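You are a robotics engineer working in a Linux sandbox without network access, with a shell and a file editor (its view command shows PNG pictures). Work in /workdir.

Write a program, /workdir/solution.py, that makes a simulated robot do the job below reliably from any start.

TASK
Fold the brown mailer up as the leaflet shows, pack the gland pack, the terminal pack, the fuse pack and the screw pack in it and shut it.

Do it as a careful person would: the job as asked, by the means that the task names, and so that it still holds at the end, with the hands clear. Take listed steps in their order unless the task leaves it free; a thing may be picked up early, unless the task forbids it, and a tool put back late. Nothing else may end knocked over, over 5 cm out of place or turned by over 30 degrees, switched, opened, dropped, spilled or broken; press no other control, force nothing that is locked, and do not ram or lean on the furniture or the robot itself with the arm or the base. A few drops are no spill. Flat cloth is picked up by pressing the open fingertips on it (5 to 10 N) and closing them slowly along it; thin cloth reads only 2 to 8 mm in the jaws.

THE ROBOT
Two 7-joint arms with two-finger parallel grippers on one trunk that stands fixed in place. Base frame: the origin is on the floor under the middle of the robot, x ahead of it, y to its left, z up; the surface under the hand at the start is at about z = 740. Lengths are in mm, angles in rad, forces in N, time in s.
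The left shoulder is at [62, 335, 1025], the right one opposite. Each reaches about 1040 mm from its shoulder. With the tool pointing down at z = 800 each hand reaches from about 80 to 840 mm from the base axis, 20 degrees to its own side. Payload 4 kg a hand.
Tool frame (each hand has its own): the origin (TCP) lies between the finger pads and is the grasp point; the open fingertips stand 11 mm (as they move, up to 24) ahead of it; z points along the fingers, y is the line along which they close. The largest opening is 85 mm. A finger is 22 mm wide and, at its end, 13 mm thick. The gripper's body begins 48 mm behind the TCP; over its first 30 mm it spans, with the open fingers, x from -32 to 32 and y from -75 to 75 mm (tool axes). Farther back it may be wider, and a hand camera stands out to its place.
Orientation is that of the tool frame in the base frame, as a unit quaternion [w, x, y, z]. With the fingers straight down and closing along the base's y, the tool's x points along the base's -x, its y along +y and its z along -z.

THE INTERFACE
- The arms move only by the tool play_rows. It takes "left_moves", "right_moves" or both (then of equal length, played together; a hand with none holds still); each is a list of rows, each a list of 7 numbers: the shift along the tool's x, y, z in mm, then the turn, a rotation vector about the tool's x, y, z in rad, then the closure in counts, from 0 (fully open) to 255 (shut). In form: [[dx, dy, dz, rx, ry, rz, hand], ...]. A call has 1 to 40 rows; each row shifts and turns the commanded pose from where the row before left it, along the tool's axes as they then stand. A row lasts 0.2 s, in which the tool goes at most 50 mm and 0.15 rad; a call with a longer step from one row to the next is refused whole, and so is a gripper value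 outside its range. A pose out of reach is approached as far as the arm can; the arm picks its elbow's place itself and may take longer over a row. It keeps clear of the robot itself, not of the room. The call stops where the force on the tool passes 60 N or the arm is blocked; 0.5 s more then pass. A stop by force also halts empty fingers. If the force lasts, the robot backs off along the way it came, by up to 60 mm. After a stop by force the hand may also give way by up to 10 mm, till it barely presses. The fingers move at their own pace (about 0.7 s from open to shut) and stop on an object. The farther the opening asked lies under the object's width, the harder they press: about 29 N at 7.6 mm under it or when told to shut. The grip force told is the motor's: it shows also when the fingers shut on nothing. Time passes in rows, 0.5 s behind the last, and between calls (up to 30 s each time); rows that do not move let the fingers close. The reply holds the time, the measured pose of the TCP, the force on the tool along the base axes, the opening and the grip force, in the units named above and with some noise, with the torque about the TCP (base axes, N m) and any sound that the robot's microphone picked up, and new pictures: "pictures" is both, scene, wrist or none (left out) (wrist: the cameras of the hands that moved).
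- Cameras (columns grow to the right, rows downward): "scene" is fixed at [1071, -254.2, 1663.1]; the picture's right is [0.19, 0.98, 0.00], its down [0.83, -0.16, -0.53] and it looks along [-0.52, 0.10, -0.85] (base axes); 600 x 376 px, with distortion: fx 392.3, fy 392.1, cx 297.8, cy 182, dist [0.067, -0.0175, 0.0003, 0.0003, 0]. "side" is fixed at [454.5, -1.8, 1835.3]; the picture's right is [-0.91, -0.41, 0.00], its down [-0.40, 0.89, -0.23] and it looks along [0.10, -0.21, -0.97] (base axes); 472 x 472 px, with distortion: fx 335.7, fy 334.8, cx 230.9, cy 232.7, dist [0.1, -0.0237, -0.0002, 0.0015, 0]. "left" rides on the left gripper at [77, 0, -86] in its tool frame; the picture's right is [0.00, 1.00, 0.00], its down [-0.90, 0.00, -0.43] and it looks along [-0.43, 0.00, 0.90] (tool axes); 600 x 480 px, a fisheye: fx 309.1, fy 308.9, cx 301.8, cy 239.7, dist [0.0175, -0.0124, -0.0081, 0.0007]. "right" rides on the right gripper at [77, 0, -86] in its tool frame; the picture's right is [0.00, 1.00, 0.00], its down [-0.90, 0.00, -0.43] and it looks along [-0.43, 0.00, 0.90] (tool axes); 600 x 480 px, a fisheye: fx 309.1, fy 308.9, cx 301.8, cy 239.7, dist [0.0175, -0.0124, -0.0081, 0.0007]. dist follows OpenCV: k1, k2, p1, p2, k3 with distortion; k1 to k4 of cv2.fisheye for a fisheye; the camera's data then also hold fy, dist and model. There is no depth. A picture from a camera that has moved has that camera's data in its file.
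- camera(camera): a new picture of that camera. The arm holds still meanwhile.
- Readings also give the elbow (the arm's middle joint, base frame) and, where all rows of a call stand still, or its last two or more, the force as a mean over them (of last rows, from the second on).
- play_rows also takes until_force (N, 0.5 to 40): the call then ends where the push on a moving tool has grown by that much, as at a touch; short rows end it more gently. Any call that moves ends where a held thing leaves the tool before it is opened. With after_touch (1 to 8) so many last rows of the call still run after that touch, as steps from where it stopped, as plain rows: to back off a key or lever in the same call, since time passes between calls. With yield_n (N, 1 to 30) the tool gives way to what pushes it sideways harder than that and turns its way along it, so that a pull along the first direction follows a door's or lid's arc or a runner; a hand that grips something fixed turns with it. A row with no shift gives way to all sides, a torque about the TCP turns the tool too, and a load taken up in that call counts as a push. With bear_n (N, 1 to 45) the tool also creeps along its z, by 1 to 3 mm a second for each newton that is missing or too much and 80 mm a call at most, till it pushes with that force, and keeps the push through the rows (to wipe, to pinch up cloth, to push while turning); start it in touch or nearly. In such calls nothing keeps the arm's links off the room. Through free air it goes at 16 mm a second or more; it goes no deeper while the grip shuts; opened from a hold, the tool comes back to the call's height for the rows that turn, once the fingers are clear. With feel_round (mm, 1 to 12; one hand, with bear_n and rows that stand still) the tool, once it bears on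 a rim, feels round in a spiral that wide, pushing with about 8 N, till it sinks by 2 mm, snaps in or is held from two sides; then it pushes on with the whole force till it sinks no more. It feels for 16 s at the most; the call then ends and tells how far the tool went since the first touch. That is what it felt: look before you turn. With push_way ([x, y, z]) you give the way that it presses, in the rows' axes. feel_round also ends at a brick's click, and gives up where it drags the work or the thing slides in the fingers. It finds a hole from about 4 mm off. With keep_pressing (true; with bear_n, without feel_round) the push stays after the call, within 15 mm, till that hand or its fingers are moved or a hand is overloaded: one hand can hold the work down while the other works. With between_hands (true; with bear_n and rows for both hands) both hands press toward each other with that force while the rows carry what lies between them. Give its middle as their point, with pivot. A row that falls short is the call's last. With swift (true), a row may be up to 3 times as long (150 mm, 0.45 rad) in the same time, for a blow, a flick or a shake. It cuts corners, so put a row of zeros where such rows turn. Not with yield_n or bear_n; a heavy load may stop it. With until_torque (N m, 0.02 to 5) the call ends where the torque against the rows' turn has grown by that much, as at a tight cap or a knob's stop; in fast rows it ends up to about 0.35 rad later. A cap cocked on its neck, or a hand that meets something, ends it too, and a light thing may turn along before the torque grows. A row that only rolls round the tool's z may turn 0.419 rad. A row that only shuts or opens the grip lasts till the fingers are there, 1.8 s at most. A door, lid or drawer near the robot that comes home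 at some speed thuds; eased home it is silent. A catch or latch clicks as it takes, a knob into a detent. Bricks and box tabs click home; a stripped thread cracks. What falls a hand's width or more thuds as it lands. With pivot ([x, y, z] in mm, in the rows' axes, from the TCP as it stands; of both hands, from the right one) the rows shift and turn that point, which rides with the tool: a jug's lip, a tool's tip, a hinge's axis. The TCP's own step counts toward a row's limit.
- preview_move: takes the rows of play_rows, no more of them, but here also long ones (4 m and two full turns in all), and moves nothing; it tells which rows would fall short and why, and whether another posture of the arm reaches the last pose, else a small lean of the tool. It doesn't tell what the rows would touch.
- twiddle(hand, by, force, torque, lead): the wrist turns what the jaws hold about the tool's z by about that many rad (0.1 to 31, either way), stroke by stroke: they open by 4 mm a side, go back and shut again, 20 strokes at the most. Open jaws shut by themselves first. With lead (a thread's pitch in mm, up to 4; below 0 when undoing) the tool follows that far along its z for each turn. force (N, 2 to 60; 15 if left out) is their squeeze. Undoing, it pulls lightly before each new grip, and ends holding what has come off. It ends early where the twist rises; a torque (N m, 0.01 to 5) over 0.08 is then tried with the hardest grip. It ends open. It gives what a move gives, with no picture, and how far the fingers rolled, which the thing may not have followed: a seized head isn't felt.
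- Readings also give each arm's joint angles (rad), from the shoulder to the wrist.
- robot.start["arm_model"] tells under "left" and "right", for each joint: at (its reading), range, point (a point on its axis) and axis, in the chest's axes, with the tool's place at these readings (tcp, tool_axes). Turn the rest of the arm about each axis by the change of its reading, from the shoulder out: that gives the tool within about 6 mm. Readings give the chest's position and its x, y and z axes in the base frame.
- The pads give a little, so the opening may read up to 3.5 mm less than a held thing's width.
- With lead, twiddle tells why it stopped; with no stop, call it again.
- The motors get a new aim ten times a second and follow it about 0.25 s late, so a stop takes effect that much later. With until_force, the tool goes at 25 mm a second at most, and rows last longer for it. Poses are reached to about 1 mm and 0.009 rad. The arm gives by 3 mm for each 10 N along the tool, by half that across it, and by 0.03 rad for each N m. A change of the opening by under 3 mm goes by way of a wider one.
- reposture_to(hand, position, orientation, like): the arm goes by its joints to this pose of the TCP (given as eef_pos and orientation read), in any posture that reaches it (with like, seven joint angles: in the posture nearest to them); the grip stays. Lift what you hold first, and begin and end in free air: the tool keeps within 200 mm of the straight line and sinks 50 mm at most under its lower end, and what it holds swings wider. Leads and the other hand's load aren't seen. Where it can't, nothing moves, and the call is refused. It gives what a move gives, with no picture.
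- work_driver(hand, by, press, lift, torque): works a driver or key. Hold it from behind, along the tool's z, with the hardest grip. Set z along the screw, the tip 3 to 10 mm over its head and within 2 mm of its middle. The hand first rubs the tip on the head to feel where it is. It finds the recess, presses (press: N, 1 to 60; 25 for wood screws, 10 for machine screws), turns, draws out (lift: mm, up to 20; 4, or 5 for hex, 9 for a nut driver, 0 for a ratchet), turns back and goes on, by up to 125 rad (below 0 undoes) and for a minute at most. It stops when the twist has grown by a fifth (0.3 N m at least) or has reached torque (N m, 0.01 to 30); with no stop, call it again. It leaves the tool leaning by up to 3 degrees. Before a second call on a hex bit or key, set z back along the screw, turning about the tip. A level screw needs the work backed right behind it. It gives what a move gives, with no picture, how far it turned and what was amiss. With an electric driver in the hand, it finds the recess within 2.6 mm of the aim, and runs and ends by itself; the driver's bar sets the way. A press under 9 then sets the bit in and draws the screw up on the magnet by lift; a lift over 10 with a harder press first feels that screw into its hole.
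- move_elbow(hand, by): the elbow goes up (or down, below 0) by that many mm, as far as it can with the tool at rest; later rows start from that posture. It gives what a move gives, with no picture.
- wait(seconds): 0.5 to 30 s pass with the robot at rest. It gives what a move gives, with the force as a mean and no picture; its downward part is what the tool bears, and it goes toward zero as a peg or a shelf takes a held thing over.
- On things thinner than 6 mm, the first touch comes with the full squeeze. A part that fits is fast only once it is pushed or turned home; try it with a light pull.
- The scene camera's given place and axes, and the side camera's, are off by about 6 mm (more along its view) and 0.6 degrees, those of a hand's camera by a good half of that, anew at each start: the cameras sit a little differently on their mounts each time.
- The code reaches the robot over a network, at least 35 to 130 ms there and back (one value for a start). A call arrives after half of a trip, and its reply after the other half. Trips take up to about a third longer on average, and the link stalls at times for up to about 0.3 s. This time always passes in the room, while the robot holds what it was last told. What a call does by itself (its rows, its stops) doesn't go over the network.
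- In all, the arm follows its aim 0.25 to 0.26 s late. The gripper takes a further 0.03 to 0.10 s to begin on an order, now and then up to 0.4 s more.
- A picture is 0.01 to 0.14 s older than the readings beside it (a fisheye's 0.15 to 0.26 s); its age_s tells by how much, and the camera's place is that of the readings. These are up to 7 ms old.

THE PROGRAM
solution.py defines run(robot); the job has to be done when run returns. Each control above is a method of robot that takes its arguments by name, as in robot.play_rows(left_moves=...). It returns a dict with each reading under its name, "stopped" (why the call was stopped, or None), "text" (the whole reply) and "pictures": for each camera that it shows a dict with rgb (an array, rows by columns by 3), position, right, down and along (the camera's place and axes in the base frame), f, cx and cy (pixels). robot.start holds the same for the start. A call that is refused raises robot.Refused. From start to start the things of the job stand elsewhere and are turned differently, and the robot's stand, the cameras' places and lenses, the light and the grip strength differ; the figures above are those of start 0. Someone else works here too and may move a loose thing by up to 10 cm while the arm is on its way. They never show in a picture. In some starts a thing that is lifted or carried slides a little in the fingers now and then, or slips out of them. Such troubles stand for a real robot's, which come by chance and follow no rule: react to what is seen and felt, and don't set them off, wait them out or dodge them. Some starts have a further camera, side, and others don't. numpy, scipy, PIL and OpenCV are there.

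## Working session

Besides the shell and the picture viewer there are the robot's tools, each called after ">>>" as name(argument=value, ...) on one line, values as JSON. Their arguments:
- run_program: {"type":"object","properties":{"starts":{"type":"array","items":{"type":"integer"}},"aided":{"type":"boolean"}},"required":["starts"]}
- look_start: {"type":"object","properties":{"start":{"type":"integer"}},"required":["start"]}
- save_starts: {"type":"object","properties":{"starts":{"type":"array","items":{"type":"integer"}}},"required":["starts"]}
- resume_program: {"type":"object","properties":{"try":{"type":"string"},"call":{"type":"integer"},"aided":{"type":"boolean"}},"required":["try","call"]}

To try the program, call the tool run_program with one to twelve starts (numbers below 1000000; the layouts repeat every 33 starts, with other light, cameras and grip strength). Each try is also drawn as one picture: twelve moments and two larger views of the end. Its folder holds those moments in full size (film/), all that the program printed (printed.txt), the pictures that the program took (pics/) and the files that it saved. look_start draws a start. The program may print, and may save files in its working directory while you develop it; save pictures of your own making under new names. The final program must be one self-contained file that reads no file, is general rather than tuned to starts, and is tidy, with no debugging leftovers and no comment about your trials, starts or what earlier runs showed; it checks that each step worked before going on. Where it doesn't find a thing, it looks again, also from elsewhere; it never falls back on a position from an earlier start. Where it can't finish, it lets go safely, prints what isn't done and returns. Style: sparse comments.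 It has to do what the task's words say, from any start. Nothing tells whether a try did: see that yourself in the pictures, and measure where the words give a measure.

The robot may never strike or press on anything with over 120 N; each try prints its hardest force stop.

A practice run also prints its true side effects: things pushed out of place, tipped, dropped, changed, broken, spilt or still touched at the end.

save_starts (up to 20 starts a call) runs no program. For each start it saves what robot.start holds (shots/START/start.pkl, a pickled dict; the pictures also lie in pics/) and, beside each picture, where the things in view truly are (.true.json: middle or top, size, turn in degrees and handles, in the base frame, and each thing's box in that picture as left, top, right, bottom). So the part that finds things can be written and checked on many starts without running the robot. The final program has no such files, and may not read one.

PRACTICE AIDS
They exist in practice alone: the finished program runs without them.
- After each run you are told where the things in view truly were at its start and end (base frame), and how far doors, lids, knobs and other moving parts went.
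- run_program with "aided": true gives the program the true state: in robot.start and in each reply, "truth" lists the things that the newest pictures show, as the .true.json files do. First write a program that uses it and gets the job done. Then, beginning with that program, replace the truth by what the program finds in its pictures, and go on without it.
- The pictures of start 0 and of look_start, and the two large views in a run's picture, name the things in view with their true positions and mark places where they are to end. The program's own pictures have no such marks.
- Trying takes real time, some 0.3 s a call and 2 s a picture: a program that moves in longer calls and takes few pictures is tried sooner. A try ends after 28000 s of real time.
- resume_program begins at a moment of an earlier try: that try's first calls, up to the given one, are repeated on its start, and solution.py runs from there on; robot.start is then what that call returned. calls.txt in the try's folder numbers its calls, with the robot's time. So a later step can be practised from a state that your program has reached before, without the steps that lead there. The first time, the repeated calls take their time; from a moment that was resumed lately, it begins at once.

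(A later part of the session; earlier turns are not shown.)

```bash
cd /workdir && ls && wc -l src/* && cat src/a_core.py
```

```text
cam.py
e1.py
e_main.py
fitc.py
geo.py
kin.py
lib.py
lib0.py
mk.py
pics
runs
sheet.py
shots
solution.py
src
start0
t2.py
t3.py
tr.py
v
  123 src/a_core.py
  207 src/c_fold.py
    1 src/y_model.txt
   39 src/z_dev.py
  370 total
import re

import cv2
import numpy as np
from scipy.spatial.transform import Rotation

HANDS = ("left", "right")
TABLE = 740.0
OPEN, SHUT = 0, 255


class Trouble(Exception):
    pass


def cs(deg):
    return np.cos(np.radians(deg)), np.sin(np.radians(deg))


def wrap(deg, period=360):
    return (deg + period / 2) % period - period / 2


def rot(axis, deg):
    return Rotation.from_rotvec(np.array(axis, float) * np.radians(deg)).as_matrix()


def rz(deg):
    return rot([0, 0, 1], deg)


def tool(az, lean=0, toward=0):
    """Fingers down with the camera at azimuth az, then the body leaned toward an azimuth."""
    c, s = cs(toward)
    return rot([-s, c, 0], lean) @ rz(az) @ np.diag([1.0, -1, -1])


class Arms:
    """Moves the hands through poses in the base frame and keeps track of what they were told."""

    def __init__(self, robot):
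        self.robot, self.last = robot, robot.start
        self.model = robot.start.get("arm_model")
        self.aim = {h: self.pose(h) for h in HANDS}
        self.grip = {h: OPEN for h in HANDS}

    def pose(self, hand):
        w, x, y, z = self.last[hand + "_orientation"]
        return np.array(self.last[hand + "_eef_pos"], float), Rotation.from_quat([x, y, z, w]).as_matrix()

    def force(self, hand):
        return np.array(self.last.get(hand + "_mean force", self.last[hand + "_contact_force"]), float)

    def opening(self, hand):
        return self.last[hand + "_opening"]

    def move(self, paths, step=45, turn=0.145, hold=0, carrying=False, **options):
        """paths: for each hand a list of (position, rotation[, grip]); the hands keep in step."""
        now = {h: (*self.aim[h], self.grip[h]) for h in paths}
        plan = []
        for i in range(max(map(len, paths.values()))):
            legs, count = {}, 1
            for h, path in paths.items():
                p, R, *grip = path[min(i, len(path) - 1)]
                shift, spin = p - now[h][0], Rotation.from_matrix(now[h][1].T @ R).as_rotvec()
                legs[h] = shift, spin, int(grip[0]) if grip else now[h][2]
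                count = max(count, np.linalg.norm(shift) / step, np.linalg.norm(spin) / turn)
            count = int(np.ceil(count))
            for _ in range(count):
                now = {h: (now[h][0] + shift / count, now[h][1] @ Rotation.from_rotvec(spin / count).as_matrix(), grip)
                       for h, (shift, spin, grip) in legs.items()}
                plan.append(now)
        plan += [now] * hold
        while plan:
            part, plan = plan[:40], plan[40:]
            self.last = self.robot.play_rows(**{h + "_moves": self.rows(h, part) for h in paths}, **options)
            stopped, meant = self.last["stopped"], dict(self.aim)
            done = min(len(part), int(re.search(r"row (\d+)|$", stopped).group(1) or 1)) if stopped else len(part)
            for h, (p, R, grip) in part[done - 1].items():
                self.aim[h], self.grip[h] = (p, R), grip
            if stopped:
                self.aim = {h: self.pose(h) for h in HANDS}
                if carrying or "left the tool" not in stopped:
                    raise Trouble(stopped)
                rest = part[done - 1:] + plan
                return self.move({h: [row[h] for row in rest] if h in paths else [meant[h]] for h in HANDS}, 49, 0.149, **options)
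            for h in paths:
                (p, R), (want_p, want_R), load = self.pose(h), self.aim[h], np.linalg.norm(self.force(h))
                miss, twist = np.linalg.norm(p - want_p), np.degrees(Rotation.from_matrix(R.T @ want_R).magnitude())
                if miss > 8 + 0.9 * load or twist > 4 + 0.3 * load:
                    self.aim.update({h: self.pose(h) for h in paths})
                    raise Trouble(f"the {h} hand fell short by {miss:.0f} mm and {twist:.0f} degrees")

    def rows(self, hand, plan):
        rows, (p, R) = [], self.aim[hand]
        for next_p, next_R, grip in (row[hand] for row in plan):
            rows.append([*map(float, R.T @ (next_p - p)), *map(float, Rotation.from_matrix(R.T @ next_R).as_rotvec()), grip])
            p, R = next_p, next_R
        return rows

    def go(self, hand, *path, **options):
        self.move({hand: list(path)}, **options)

    def wait(self, seconds):
        self.last = self.robot.wait(seconds=seconds)

    def raise_elbows(self):
        for h in HANDS:
            self.last = self.robot.move_elbow(hand=h, by=200)

    def give(self, hand, force, R):
        """How far the hand yields to a force on it."""
        m = self.model[hand]
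        frame, origin, points, axes = np.eye(3), np.zeros(3), [], []
        turns = np.array(self.last[hand + "_joint angles"]) - m["at"]
        for point, axis, q in zip(np.array(m["point"]), np.array(m["axis"]), turns):
            points.append(frame @ point + origin)
            axes.append(frame @ axis)
            step = Rotation.from_rotvec(axis * q).as_matrix()
            origin, frame = origin + frame @ (point - step @ point), frame @ step
        J = np.cross(axes, frame @ m["tcp"] + origin - points)
        soft = np.array([0.67] * 4 + [2.85] * 3) * 1e-6
        return J.T @ (soft * (J @ force)) + 0.14 * force + 0.24 * R[:, 2] * (R[:, 2] @ force)
```

```bash
cd /workdir && cat src/c_fold.py && cat src/z_dev.py && cat e1.py && cat mk.py
```

```text
HAND = {1: "left", -1: "right"}
FRONT, BACK, OUT, IN = -90, 90, 0, 180
TIP, OPEN_TIP = 24.0, 11.0


def counts(width):
    return round(255 * (1 - width / 85))


def tip(width):
    return TIP - (TIP - OPEN_TIP) * (width / 85) ** 2.3


class Folder:
    """Works on the mailer in its own frame: u along its length, v toward the lid, z up from the table.
    Side +1 is the left hand's; places and azimuths are written for it and mirrored for side -1."""

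    def __init__(self, arms):
        self.arms = arms
        self.centre, self.yaw = np.array([510.0, 0, TABLE]), 90.0

    def pose(self, side, point, az=FRONT, lean=0, toward=OUT, of=(0, 0, TIP), push=None):
        """The pose that has the tool's point `of` at `point` while it pushes with a force."""
        Q, mirror = rz(self.yaw), np.array([side, 1.0, 1])
        if side < 0:
            az, toward = 180 - az, 180 - toward
        R = Q @ tool(az, lean, toward)
        p = self.centre + Q @ (mirror * point) - R @ (np.array([1.0, side, 1]) * of)
        if push is not None:
            p = p + self.arms.give(HAND[side], Q @ (mirror * push), R)
        return p, R

    def felt(self, side):
        return np.array([side, 1.0, 1]) * (rz(self.yaw).T @ self.arms.force(HAND[side]))

    def where(self, side, of=(0, 0, TIP)):
        p, R = self.arms.pose(HAND[side])
        return np.array([side, 1.0, 1]) * (rz(self.yaw).T @ (p + R @ (np.array([1.0, side, 1]) * of) - self.centre))

    def go(self, side, *path, **options):
        self.arms.move({HAND[side]: list(path)}, **options)

    def press(self, side, u, v, force, **how):
        self.go(side, self.pose(side, (u, v, 8), **how))
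        self.go(side, self.pose(side, (u, v, 3), push=(0, 0, -force), **how), step=8, hold=2)

    def unpress(self, side, u, v, height, **how):
        self.go(side, self.pose(side, (u, v, 5), **how), self.pose(side, (u, v, height), **how))

    def feel(self, side, point, way, force, **how):
        """Pushes on an edge expected at a point, and tells how much farther along the way it lies."""
        point, way, beyond = np.array(point, float), np.array(way, float), 0.0
        while beyond < 9:
            self.go(side, self.pose(side, point + beyond * way, push=force * way, **how), step=4, hold=1)
            if -self.felt(side) @ way > 0.55 * force:
                return (self.where(side, how["of"]) - point) @ way
            beyond += 0.35 * force
        raise Trouble("an edge of the mailer isn't where it was seen")

    def front_wall(self, top):
        s, toe, u = 1, (-11, 0, TIP), 28
        hold = dict(lean=28, of=(0, 6.3, TIP))

        def edge(a, u, drop, force=0, lean=0):
            c, n = cs(a)
            return self.pose(s, (u, -64 - 63.2 * c - 1.5 * n, 1.5 + 63.2 * n - 1.5 * c - drop), lean=lean, of=toe,
                             push=(0, force * c, force * (0.25 * c - n) * (a > 0)))

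        def face(a, u, lean):
            c, n = cs(a)
            return self.pose(s, (u, -64 - 48 * c - 1.5 * n, 1.5 + 48 * n - 1.5 * c), lean=lean, of=toe)

        self.arms.move({HAND[-s]: [self.pose(-s, (25, 32, 40), **hold) + (SHUT,)],
                        HAND[s]: [self.pose(s, (u, -135, 40), of=toe) + (SHUT,)]})
        self.press(-s, 25, 32, 35, **hold)
        self.go(s, self.pose(s, (u, -132, 6), of=toe), self.pose(s, (u, -131, -1), of=toe), step=20)
        self.go(s, edge(0, u, 1.5, 14), step=4); self.show("push")
        self.go(s, *[edge(a, u, 1.5, 14) for a in (3, 6, 9, 13, 17, 21, 25, 29)]); self.show("lift1")
        self.go(s, edge(27, u, 1.5, 2), self.pose(s, (u, -133, 24), of=toe), self.pose(s, (u, -131, 0), of=toe), step=20); self.show("rel")
        self.go(s, edge(0, u, 1.5, 12), step=4)
        self.go(s, *[edge(a, u, d, f) for a, d, f in ((9, 7, 12), (15, 7, 12), (21, 7, 12), (28, 7, 12), (35, 7, 12), (42, 7, 11), (48, 10, 7), (55, 12, 4))]); self.show("lift2")
        self.go(s, edge(62, 40, 12, 3), edge(70, 55, 12, 3), edge(80, 70, 12, 3), face(90, 75, 0), *[face(a, 75, min(12, (a - 90) / 3)) for a in range(100, top + 1, 10)], hold=2); self.show("top")
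        self.arms.wait(5)
        self.go(s, *[face(a, 75, 12) for a in range(top - 15, 60, -15)], self.pose(s, (75, -110, 90), lean=12, of=toe)); self.show("away")
        self.unpress(-s, 25, 32, 110, **hold)

    def hold_flap(self, side):
        how = dict(az=OUT, lean=20, of=(11, 0, OPEN_TIP))
        self.go(side, self.pose(side, (215, 0, 100), **how) + (OPEN,))
        self.press(side, 215, 0, 32, **how)

    def free_flap(self, side):
        self.unpress(side, 215, 0, 100, az=OUT, lean=20, of=(11, 0, OPEN_TIP))

    def back_wall(self, top):
        s, toe, u = 1, (11, 0, TIP), -40

        def edge(a, force):
            c, n = cs(a)
            return self.pose(s, (u, 64 + 243 * c + 1.5 * n, 243 * n - 18), of=toe, push=(0, -force * c, -force * n))

        def face(a, r=215):
            c, n = cs(a)
            return self.pose(s, (u, 64 + r * c + 1.5 * n, 1.5 + r * n - 1.5 * c), of=toe)

        self.hold_flap(-s)
        self.go(s, self.pose(s, (60, 0, 110), of=toe), self.pose(s, (u, 314, 60), of=toe))
        self.go(s, self.pose(s, (u, 314, -18), of=toe), step=25)
        self.go(s, edge(0, 6), step=4); self.show("push")
        self.go(s, *[edge(a, 6) for a in range(3, 16, 3)]); self.show("15")
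        self.go(s, *[edge(a, 6 if a < 35 else 3) for a in range(20, 46, 5)])
        self.go(s, *[edge(a, 0) for a in range(50, 81, 6)], face(90))
        self.go(s, *[face(a) for a in range(96, 133, 6)], face(134, 170), face(131, 110), face(127, 60), face(127, 48), *[face(a, 48) for a in range(135, top + 1, 5)], hold=2); self.show("top")
        self.arms.wait(5); self.show("dwell")
        self.go(s, face(140, 48), face(125, 48), face(124, 110), face(124, 215), *[face(a) for a in range(116, 89, -8)], edge(80, 0), edge(70, 0), self.pose(s, (210, 170, 215))); self.show("away")

    def at_ear(self, s, end, a, z=None):
        """The fingertip low on an ear's outer face, with the hand leaned away from it."""
        c, n = cs(a)
        az, tilt = FRONT, 26 * np.array([n, end * c])
        z = z or np.interp(a, (10, 40), (15, 24 if end < 0 else 16))
        if end > 0:
            az = np.interp(a, (0, 80), (OUT, FRONT))
            tilt = tilt * 0.65 + [np.interp(a, (-30, 20, 120), (48, 33, 0)), np.interp(a, (20, 70, 150), (0, -12, 0))]
        else:
            tilt[1] = min(tilt[1], 6)
        off = 1.5 + 10 * np.abs(cs(az + end * a)).sum()
        point = 100 + 45 * c + off * n, end * (64.5 - 45 * n + off * c), z
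        return self.pose(s, point, az=az, lean=np.hypot(*tilt), toward=np.degrees(np.arctan2(tilt[1], tilt[0])))

    def ears(self, s, top):
        self.go(s, self.pose(s, (215, 130, 130), az=OUT, lean=35) + (SHUT,), self.pose(s, (170, 120, 40), az=OUT, lean=35))
        self.go(s, *[self.at_ear(s, 1, a) for a in range(-30, 51, 10)]); self.show("back ear")
        self.go(s, *[self.at_ear(s, 1, a) for a in range(60, top + 1, 10)], hold=1); self.show("back ear")
        self.go(s, *[self.at_ear(s, 1, a) for a in range(top - 20, 59, -20)], self.pose(s, (165, 0, 80), lean=15), self.at_ear(s, -1, -40, 80))
        self.go(s, *[self.at_ear(s, -1, a) for a in range(-40, top + 1, 10)], hold=1); self.show("front ear")
        self.go(s, *[self.at_ear(s, -1, a) for a in range(top - 20, 59, -20)], self.pose(s, (170, -20, 80), lean=15)); self.show("ears")

    def behind_wing(self, s, u, v, z=135):
        return self.pose(s, (u, v, z), az=OUT, lean=45) + (SHUT,)

    def prop_back(self, s):
        """Pushes the back wall upright by the lid's wing."""
        self.go(s, self.behind_wing(s, 190, 0, 120), self.behind_wing(s, 190, 128), self.behind_wing(s, 136, 128))
        self.go(s, self.behind_wing(s, 136, 66), step=12, hold=3); self.show("nudge")

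    def free_back(self, s):
        self.go(s, self.behind_wing(s, 136, 100), self.behind_wing(s, 200, 100), step=20); self.show("nudged")

    def on_front(self, s, z=32, force=0):
        """Astride the front wall, which then leans out by three degrees."""
        return self.pose(s, (42, -62.5 - 1.5 - 0.052 * z, z), az=OUT, lean=20.2, toward=-8.5, push=(0, 0, -force))

    def hold_front(self, s):
        self.go(s, self.on_front(s, 95) + (counts(45),))
        self.go(s, self.on_front(s), step=25)
        self.go(s, self.on_front(s) + (SHUT,), hold=4)
        self.go(s, self.on_front(s, force=12), step=3); self.show("pinch")

    def free_front(self, s):
        self.go(s, self.on_front(s))
        self.go(s, self.on_front(s) + (counts(35),), hold=2)
        self.go(s, self.on_front(s, 95))

    def side_wall(self, s):
        how, gap = dict(az=OUT, of=(-11, 0, TIP)), 46

        def at(u, z, width=gap, lean=36, force=0):
            return self.pose(s, (u, 25, z), lean=lean, toward=FRONT, of=(0, width / 2, tip(width)), push=(0, 0, -force)) + (counts(width),)

        def behind(a):
            c, n = cs(a)
            az, width = np.interp(a, (30, 62), (OUT, FRONT)), np.interp(a, (62, 100), (0, gap))
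            off, lean = np.abs(cs(az)) @ (11, 9) + width / 2, np.interp(a, (50, 104), (0, 36))
            return self.pose(s, (103.2 + 92 * c + off, 25 * lean / 36, 92 * n + lean / 7), az=az, lean=lean, toward=FRONT, of=(0, 0, tip(width))) + (counts(width),)

        def over(b):
            c, n = cs(b)
            r = np.interp(b, (20, 90), (36, 32))
            return at(103.2 - 7 * cs(b / 2)[1] - r * n + 7 * c, 70 + 7 * cs(b / 2)[0] + r * c + 1.5 * n)

        self.go(s, self.pose(s, (241, 0, 50), **how) + (SHUT,))
        self.go(s, self.pose(s, (241, 0, 6), **how)); self.go(s, self.pose(s, (240, 0, -1), **how), step=5)
        end = 233.7 - self.feel(s, (233.7, 0, -1), (-1, 0, 0), 8, **how); self.show("push %.1f" % end)
        self.go(s, *[self.pose(s, (end - z * z / 170, 0, z), push=(-9 + z / 10, 0, 0), **how) for z in (-1, 2, 5, 9, 14, 20, 26, 32, 38, 43, 48, 52)]); self.show("lift")
        self.go(s, *[self.pose(s, (u, 0, z), **how) for u, z in ((208, 53), (202, 52), (196, 49), (190, 45), (185, 42))]); self.show("slid")
        self.go(s, *[behind(a) for a in range(28, 41, 4)]); self.show("40")
        self.go(s, *[behind(a) for a in range(44, 73, 4)]); self.show("72")
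        self.go(s, *[behind(a) for a in range(76, 105, 4)]); self.show("104")
        self.go(s, *[over(b) for b in range(60, 91, 15)]); self.show("90")
        self.go(s, at(67, 58), at(68, 44), step=10); self.show("down")
        self.go(s, *[at(106 - w, z, w) for w, z in ((38, 43), (32, 41), (27, 39), (22, 37), (18, 35))], hold=2); self.show("w %.1f" % self.arms.opening(HAND[s]))

    def lock_side(self, s):
        def at(u, z, width, force=0):
            return self.pose(s, (u, 25, z), lean=36, toward=FRONT, of=(0, width / 2, tip(width)), push=(0, 0, -force)) + (counts(width),)

        self.go(s, at(92, 33, 14), at(94.7, 32, 10), hold=3); self.show("w %.1f" % self.arms.opening(HAND[s]))
        for z in (24, 18, 14, 10, 6, 2, -2, -6):
            self.go(s, at(94.7, z, 10), step=4, hold=1); self.show("z%d %.1f" % (z, self.arms.opening(HAND[s])))
            if self.felt(s)[2] > 35: break
        self.arms.robot.camera(camera=HAND[s])
        self.go(s, at(94.7, 16, 10))
        self.go(s, at(85, 18, 30), hold=3)
        self.go(s, at(85, 100, 30)); self.show("off")


import time
SIDES=(1,-1)
np.set_printoptions(suppress=True, precision=1, linewidth=220)
SHORT = {'front wall': 'F', 'back wall': 'B', 'lid': 'L', 'tuck flap': 'T'}
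def short(n):
    n = n[13:]
    return SHORT.get(n) or n[0] + ''.join(w[0].upper() for w in n.split()[1:])
def angles(r): return {short(t['name']): t['now'] for t in r.get('truth', []) if 'now' in t}
def truth(r, name='brown mailer'):
    for t in r.get('truth', []):
        if t['name'] == name: return t
I=lambda a: '('+' '.join('%.0f'%x if abs(x)>=10 and 0 else '%.1f'%x for x in a)+')'
def show(f, tag):
    r = f.arms.last; m = truth(r)
    ex = [l[:90] for l in r['text'].split('\n') if not l.startswith(('left', 'right', 'chest', 'time_s', 'stopped', 'stops so', 'pictures'))]
    print(tag, 't%.0f' % r['time_s'], ' '.join('%s=%.0f' % kv for kv in sorted(angles(r).items()) if abs(kv[1]) > 0.9), '|',
          m and '%d,%d,%d y%d t%d' % (*m['centre'], m['yaw'], m['tilt']), *[x for s in SIDES for x in ('|', I(f.where(s)), I(f.felt(s)))], *ex)
Folder.show = show
def locate(f):
    m = truth(f.arms.last); f.centre = np.array([*m['centre'][:2], TABLE]); f.yaw = m['yaw']
def mark(f, name):
    a = f.arms
    print('@', name, a.last['time_s'], dict(aim={h: (a.aim[h][0].round(3).tolist(), Rotation.from_matrix(a.aim[h][1]).as_rotvec().round(6).tolist()) for h in HANDS}, grip=a.grip, centre=f.centre.tolist(), yaw=f.yaw), file=open('marks.txt', 'a'))
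def run(robot):
    arms = Arms(robot); f = Folder(arms); arms.model = arms.model or MODEL
    names = [n for n, _ in STAGES]; first = 0
    if RESUME:
        first = names.index(RESUME['stage']); arms.grip = RESUME['grip']; f.centre = np.array(RESUME['centre']); f.yaw = RESUME['yaw']
        arms.aim = {h: (np.array(p), Rotation.from_rotvec(r).as_matrix()) for h, (p, r) in RESUME['aim'].items()}
    try:
        for n, fn in STAGES[first:]:
            mark(f, n); print('--', n)
            if n == STOP: break
            fn(f)
        else: mark(f, 'end')
    except Trouble as e:
        print('TROUBLE', e); f.show('at'); print(arms.last['left_joint angles'], arms.last['right_joint angles'])
SIDES=(1,)
STAGES=[('side1',lambda f:(f.prop_back(1),f.free_back(1),f.side_wall(1))),('prop',lambda f:(f.free_front(-1),f.prop_back(-1))),('lock',lambda f:(f.lock_side(1),f.free_back(-1)))]
import sys,glob,ast
a=sys.argv[1:]; stop=None
if a and a[-1].startswith('stop='): stop=a.pop()[5:]
res=None
if a:
    d=glob.glob('runs/%03d_*'%int(a[0]))[0]; stage=a[1]; want=a[2] if len(a)>2 else stage
    mf=glob.glob(d+'/**/marks.txt',recursive=True)[0]
    l=[x for x in open(mf) if x.startswith('@ '+want+' ')][-1].split(' ',3)
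    res=ast.literal_eval(l[3].replace('np.float64','')); res['stage']=stage
    calls=[x.split() for x in open(d+'/calls.txt')]
    print('try',d[5:],'call',[c[0] for c in calls if abs(float(c[1])-float(l[2]))<0.06])
src=''.join(open(f).read() for f in sorted(glob.glob('src/*.py')))+open('src/y_model.txt').read()+open('e1.py').read()+f'\nRESUME={res!r}\nSTOP={stop!r}\n'
compile(src,'solution.py','exec'); open('solution.py','w').write(src)
```

```bash
cd /workdir && cat geo.py && cat t3.py && cat e_main.py && ls runs | tail -12 && cat runs/039_start13/printed.txt | cut -c1-260 && cat runs/040_start13/printed.txt | cut -c1-260
```

```text
import numpy as np, cv2
from scipy.spatial.transform import Rotation as Ro
def mir(P): return [(-u,v) for u,v in P]
PAN={'base':(None,None,None,[(-103.2,-64),(103.2,-64),(103.2,64),(-103.2,64)]),
 'F':('base',(0,-64),(0,-1),[(-100,-64),(100,-64),(100,-127),(-100,-127)]),
 'B':('base',(0,64),(0,1),[(-100,64),(100,64),(100,126.8),(-100,126.8)]),
 'L':('B',(0,126.8),(0,1),[(-94,126.8),(94,126.8),(94,251.5),(-94,251.5)]),
 'T':('L',(0,251.5),(0,1),[(-89,251.5),(89,251.5),(89,288),(83,302),(69,308.5),(-69,308.5),(-83,302),(-89,288)])}
ear=[(100,66.5),(158,66.5),(159,109),(133,123),(100,125)]
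for s,c in((1,'r'),(-1,'l')):
    m=lambda P:[(s*u,v) for u,v in P]
    PAN[c+'FE']=('F',(s*100,0),(s,0),m([(u,-v) for u,v in ear]))
    PAN[c+'BE']=('B',(s*100,0),(s,0),m(ear))
    PAN[c+'LW']=('L',(s*92,0),(s,0),m([(92,129),(110,133),(120,140),(130,152),(140,169),(147,185),(147,227),(92,245)]))
    PAN[c+'OW']=('base',(s*103.2,0),(s,0),m([(103.2,-65),(166.3,-65),(166.3,65),(103.2,65)]))
    PAN[c+'WT']=(c+'OW',(s*166.3,0),(s,0),m([(166.3,-62),(173.2,-62),(173.2,62),(166.3,62)]))
    PAN[c+'IW']=(c+'WT',(s*173.2,0),(s,0),m([(173.2,-61),(233,-58.5),(233,58.5),(173.2,61)]))
def frames(ang):
    T={}
    for n,(par,p,d,_) in PAN.items():
        if par is None: T[n]=(np.eye(3),np.zeros(3)); continue
        ax=np.cross([*d,0],[0,0,1.]); R=Ro.from_rotvec(ax*np.radians(ang.get(n,0))).as_matrix(); q=np.array([*p,1.5])
        Rp,tp=T[par]; T[n]=(Rp@R,Rp@(q-R@q)+tp)
    return T
def box(x,y0,y1,z0,z1,st=3):
    g=np.meshgrid(*[np.linspace(a,b,max(2,int((b-a)/st)+1)) for a,b in((-x,x),(y0,y1),(z0,z1))]); P=np.stack([a.ravel() for a in g],1)
    k=(abs(P[:,0])==x)|(P[:,1]==y0)|(P[:,1]==y1)|(P[:,2]==z0)|(P[:,2]==z1); return P[k]
def tip(w): return 24-13*(w/85)**2.3
def gripper(w=0):
    t=tip(w); h=w/2; G={}
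    def both(P): return np.vstack([P,P*[1,-1,1]])
    G['tip']=both(np.vstack([box(11,h,h+6.3,t-4,t,2),box(11,h,h+12.5,t-14,t-4,2)]))
    G['finger']=both(box(11,h,h+12.5,t-40,t-14))
    G['knuckle']=both(box(14,h*.8+5,h+30-w*.1,t-56,t-42))
    G['link']=both(box(20,15,78,-48,-33,5))
    G['body']=box(32,-75,75,-78,-48,8)
    a=np.radians(np.arange(0,360,10)); G['wrist']=np.vstack([np.c_[45*np.cos(a),45*np.sin(a),np.full(36,z)] for z in range(-300,-80,10)])
    G['cam']=box(14,-14,14,-110,-72,5)+[77,0,0]
    return G
def pdist(P,poly):
    poly=np.array(poly,float); a=poly; b=np.roll(poly,-1,0); d=b-a
    t=np.clip(((P[:,None,:2]-a)*d).sum(2)/(d*d).sum(1),0,1); e=np.linalg.norm(P[:,None,:2]-a-t[...,None]*d,axis=2).min(1)
    cr=d[:,0]*(P[:,None,1]-a[:,1])-d[:,1]*(P[:,None,0]-a[:,0]); ins=(cr>=0).all(1)|(cr<=0).all(1)
    return np.hypot(np.where(ins,0,e),P[:,2]-1.5)-1.5
def clear(p,R,w,ang,lim=6):
    """p,R in mailer frame"""
    T=frames(ang); out=[]
    for g,P in gripper(w).items():
        W=P@R.T+p
        if W[:,2].min()<lim: out.append((W[:,2].min(),g,'table',W[W[:,2].argmin()]))
        for n,(Rn,tn) in T.items():
            d=pdist((W-tn)@Rn,PAN[n][3]); i=d.argmin()
            if d[i]<lim: out.append((d[i],g,n,W[i]))
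    return ' '.join('%s-%s %.0f(z%.0f)'%(g,n,d,q[2]) for d,g,n,q in sorted(out,key=lambda x:x[0]))
class FakeArms:
    def give(s,*a): return np.zeros(3)
def folder():
    ns={}; exec(open('src/a_core.py').read()+open('src/c_fold.py').read(),ns)
    f=ns['Folder'](FakeArms()); f.centre=np.zeros(3); f.yaw=0; return f,ns
from geo import *
f,ns=folder(); globals().update({k:ns[k] for k in 'cs FRONT OUT BACK'.split()})
for end,nm in((1,'rBE'),(-1,'rFE')):
    for a in range(-30,161,19):
        ang=dict(F=86,B=86,rFE=-12,rBE=80); ang[nm]=max(a,-15)
        print(nm,a,clear(*f.at_ear(1,end,a),0,ang,4))
def carry(f):
    a=f.arms; locate(f); f.centre+=[3,-3,0]; f.yaw-=1
    def both(gu,gv,z,F=0):
        return {HAND[s]: f.pose(s,(158.3+11+gu,-s*(65+8+gv),z),az=OUT,push=(-F*.91,s*F*.41,0))+(SHUT,) for s in (1,-1)}
    def run_(ws,**k): a.move({h:[w[h] for w in ws] for h in HANDS},**k)
    run_([both(12,12,60)]); a.raise_elbows(); run_([both(12,12,8)]); run_([both(12,12,-2)],step=5); f.show('down')
    run_([both(12,0,-2)],step=8)
    f.yaw+=3
    run_([both(12,0,-2)],step=8); f.show('turn')
    run_([both(0,0,-2,4)],step=4,hold=3); f.show('squeeze')
    for x,y,yaw in ((f.centre[0],55,f.yaw),(510,55,90),(510,0,90)):
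        c0,y0=f.centre.copy(),f.yaw; ws=[]
        for t in np.linspace(0,1,6)[1:]:
            f.centre=c0+t*(np.array([x,y,TABLE])-c0); f.yaw=y0+t*(yaw-y0); ws.append(both(0,0,-2,4))
        run_(ws,step=25,hold=3); f.show('carry')
    run_([both(0,0,-1),both(4,4,-1),both(6,6,50)],step=20); f.show('off')
def ears2(f):
    f.free_flap(-1); locate(f); f.hold_flap(1); f.go(-1,f.pose(-1,(215,100,130),az=OUT,lean=30)); f.ears(-1,160)
STAGES=[('drag',carry),('front',lambda f:(locate(f),f.front_wall(160))),('back',lambda f:(locate(f),f.back_wall(160))),('ears1',lambda f:(locate(f),f.ears(1,160))),('ears2',ears2),
 ('lift1',lambda f:(locate(f),f.lift_side(-1))),('roll1',lambda f:f.roll_side(-1))]
029_start13
030_start13
031_start13
032_start13
033_start13
034_start13
035_start13
036_start13
037_start13
038_start13
039_start13
040_start13
-- side1
nudge t125 B=92 F=87 L=2 lBE=-10 lFE=-12 rBE=73 rLW=2 | 511,4,742 y90 t0 | (138.6 69.8 133.4) (0.0 0.2 0.1)
nudged t127 B=85 F=87 L=2 lBE=-10 lFE=-12 rFE=81 rLW=2 | 511,4,742 y90 t0 | (202.0 103.2 132.4) (0.2 0.0 -0.4)
push 233.9 t132 B=85 F=87 lFE=-12 rBE=73 rFE=81 | 511,4,742 y90 t0 | (244.9 0.7 -0.1) (5.4 -0.8 6.6)
lift t135 B=85 F=87 lFE=-12 rBE=73 rFE=81 rIW=13 rOW=10 rWT=13 | 510,3,741 y90 t0 | (231.1 2.3 50.2) (4.5 1.1 1.9)
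slid t137 B=85 F=87 lFE=-12 rBE=73 rFE=81 rIW=23 rLW=2 rOW=3 rWT=48 | 510,3,741 y90 t0 | (197.5 1.6 41.4) (2.2 -0.3 1.2)
40 t138 B=85 F=87 lFE=-12 rBE=73 rFE=81 rIW=21 rLW=2 rOW=16 rWT=47 | 510,3,742 y90 t0 | (185.0 -6.5 58.6) (2.5 1.4 0.3)
72 t143 F=87 lFE=-12 rBE=76 rFE=83 rIW=21 rLW=1 rOW=40 rWT=55 | 509,2,741 y90 t0 | (143.7 -6.1 88.1) (0.9 -0.6 0.4)
104 t145 F=87 lFE=-12 rBE=83 rFE=87 rIW=20 rLW=1 rOW=68 rWT=62 | 510,2,742 y90 t0 | (113.7 2.9 86.2) (0.8 0.5 0.7)
90 t146 B=78 F=87 lFE=-12 rBE=88 rFE=89 rIW=24 rLW=1 rOW=82 rWT=69 | 510,2,741 y90 t0 | (89.1 2.3 69.2) (0.1 -1.5 3.2)
down t147 B=79 F=87 lFE=-12 rBE=89 rFE=89 rIW=80 rLW=1 rOW=88 rWT=55 | 510,2,741 y90 t0 | (91.9 2.4 39.0) (-0.6 0.3 4.2)
w 20.2 t150 B=80 F=86 lFE=-12 rBE=89 rFE=90 rIW=111 rLW=1 rOW=89 rWT=49 | 503,4,741 y92 t0 | (95.3 19.0 40.0) (-5.1 -12.7 15.3)
w 15.2 t151 B=81 F=86 lFE=-12 rBE=90 rFE=90 rIW=115 rLW=1 rOW=90 rWT=54 | 502,4,741 y92 t0 | (97.8 20.2 37.8) (-3.0 -12.5 12.5)
z24 11.2 t152 B=82 F=86 lFE=-12 rBE=90 rFE=90 rIW=120 rLW=1 rOW=90 rWT=56 | 502,5,741 y92 t0 | (99.3 24.8 30.6) (-1.6 -7.4 11.1)
z20 10.8 t153 B=82 F=86 lFE=-12 rBE=90 rFE=90 rIW=120 rLW=1 rOW=90 rWT=58 | 502,5,741 y92 t0 | (99.5 27.7 23.6) (-1.3 -1.8 8.1)
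z16 11.4 t155 B=83 F=87 lFE=-12 rBE=90 rFE=90 rIW=120 rLW=1 rOW=90 rWT=57 | 508,6,742 y90 t0 | (100.0 28.3 15.7) (2.6 0.9 0.8)
z12 11.4 t156 B=83 F=87 lFE=-12 rBE=90 rFE=90 rIW=120 rLW=1 rOW=90 rWT=58 | 508,6,741 y90 t0 | (100.3 27.9 14.5) (3.3 0.4 4.6)
z8 11.4 t157 B=83 F=87 lFE=-12 rBE=90 rFE=90 rIW=120 rLW=1 rOW=90 rWT=58 | 508,6,741 y90 t0 | (100.3 27.6 11.3) (3.2 1.2 6.1)
z4 10.9 t158 B=83 F=87 lFE=-12 rBE=90 rFE=90 rIW=117 rLW=1 rOW=90 rWT=60 | 508,6,741 y90 t0 | (100.2 27.3 10.1) (4.1 2.9 11.3)
z0 11.3 t159 B=83 F=87 lFE=-12 rBE=90 rFE=90 rIW=113 rLW=1 rOW=90 rWT=65 | 509,6,741 y90 t0 | (100.0 26.7 9.4) (5.6 4.1 16.3)
z-4 11.4 t160 B=83 F=87 lFE=-12 rBE=90 rFE=90 rIW=109 rLW=1 rOW=90 rWT=69 | 509,5,741 y90 t0 | (99.8 26.4 8.5) (6.6 8.1 24.1)
off t166 F=87 L=1 lFE=-12 rBE=82 rFE=85 rIW=70 rLW=1 rOW=51 rWT=36 | 511,6,742 y89 t0 | (98.8 20.9 98.4) (-0.4 0.4 0.5)
-- side1
nudge t125 B=92 F=87 L=2 lBE=-10 lFE=-12 rBE=73 rLW=3 | 511,4,742 y90 t0 | (138.4 68.1 133.9) (0.2 -0.1 -0.1)
nudged t128 B=85 F=87 L=2 lBE=-10 lFE=-12 rFE=81 rLW=1 | 511,4,742 y90 t0 | (201.9 103.6 132.4) (-0.2 -0.0 -0.6)
push 233.6 t133 B=84 F=87 lFE=-12 rBE=73 rFE=81 | 511,4,742 y89 t0 | (244.6 1.8 0.0) (6.6 0.2 5.0)
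lift t136 B=84 F=87 lFE=-12 rBE=73 rFE=81 rIW=13 rOW=10 rWT=14 | 510,2,742 y90 t0 | (230.0 3.6 50.2) (4.6 2.1 2.0)
slid t138 B=84 F=87 lFE=-12 rBE=73 rFE=81 rIW=30 rLW=1 rOW=3 rWT=42 | 511,1,741 y90 t0 | (196.8 2.3 41.4) (1.9 -0.7 0.9)
40 t139 B=84 F=87 lFE=-12 rBE=73 rFE=81 rIW=28 rLW=1 rOW=14 rWT=42 | 510,1,741 y90 t0 | (187.4 2.5 59.7) (1.4 -1.2 0.1)
72 t143 F=87 lFE=-12 rBE=75 rFE=82 rIW=27 rLW=1 rOW=37 rWT=53 | 510,1,741 y90 t0 | (147.5 13.2 89.3) (2.5 -0.3 0.8)
104 t145 F=87 L=2 lFE=-12 rBE=81 rFE=86 rIW=27 rLW=1 rOW=60 rWT=65 | 510,1,741 y90 t0 | (113.5 29.8 91.6) (0.9 -0.6 0.7)
90 t146 F=87 L=2 lFE=-12 rBE=88 rFE=88 rIW=32 rLW=1 rOW=74 rWT=68 | 510,1,741 y90 t0 | (88.2 29.8 76.4) (-0.7 -0.1 5.6)
down t148 F=88 L=2 lFE=-12 rBE=94 rFE=88 rIW=43 rLW=1 rOW=77 rWT=61 | 510,1,741 y90 t0 | (85.7 29.9 71.0) (-0.3 9.8 52.5)
TROUBLE stopped in row 5 (left hand): the force on the tool passed its limit at 61 N (the readings are from after the stop); the commanded pose is now the measured one
at t149 F=87 L=2 lFE=-12 rBE=89 rFE=89 rIW=26 rLW=1 rOW=87 rWT=68 | 511,1,741 y90 t0 | (86.3 26.6 74.7) (-0.8 -1.7 4.5)
[0.333, 1.129, -0.091, 0.846, -0.148, 1.761, -0.361] [0.255, 0.887, -0.106, 1.415, -0.37, 0.81, -1.642]
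```

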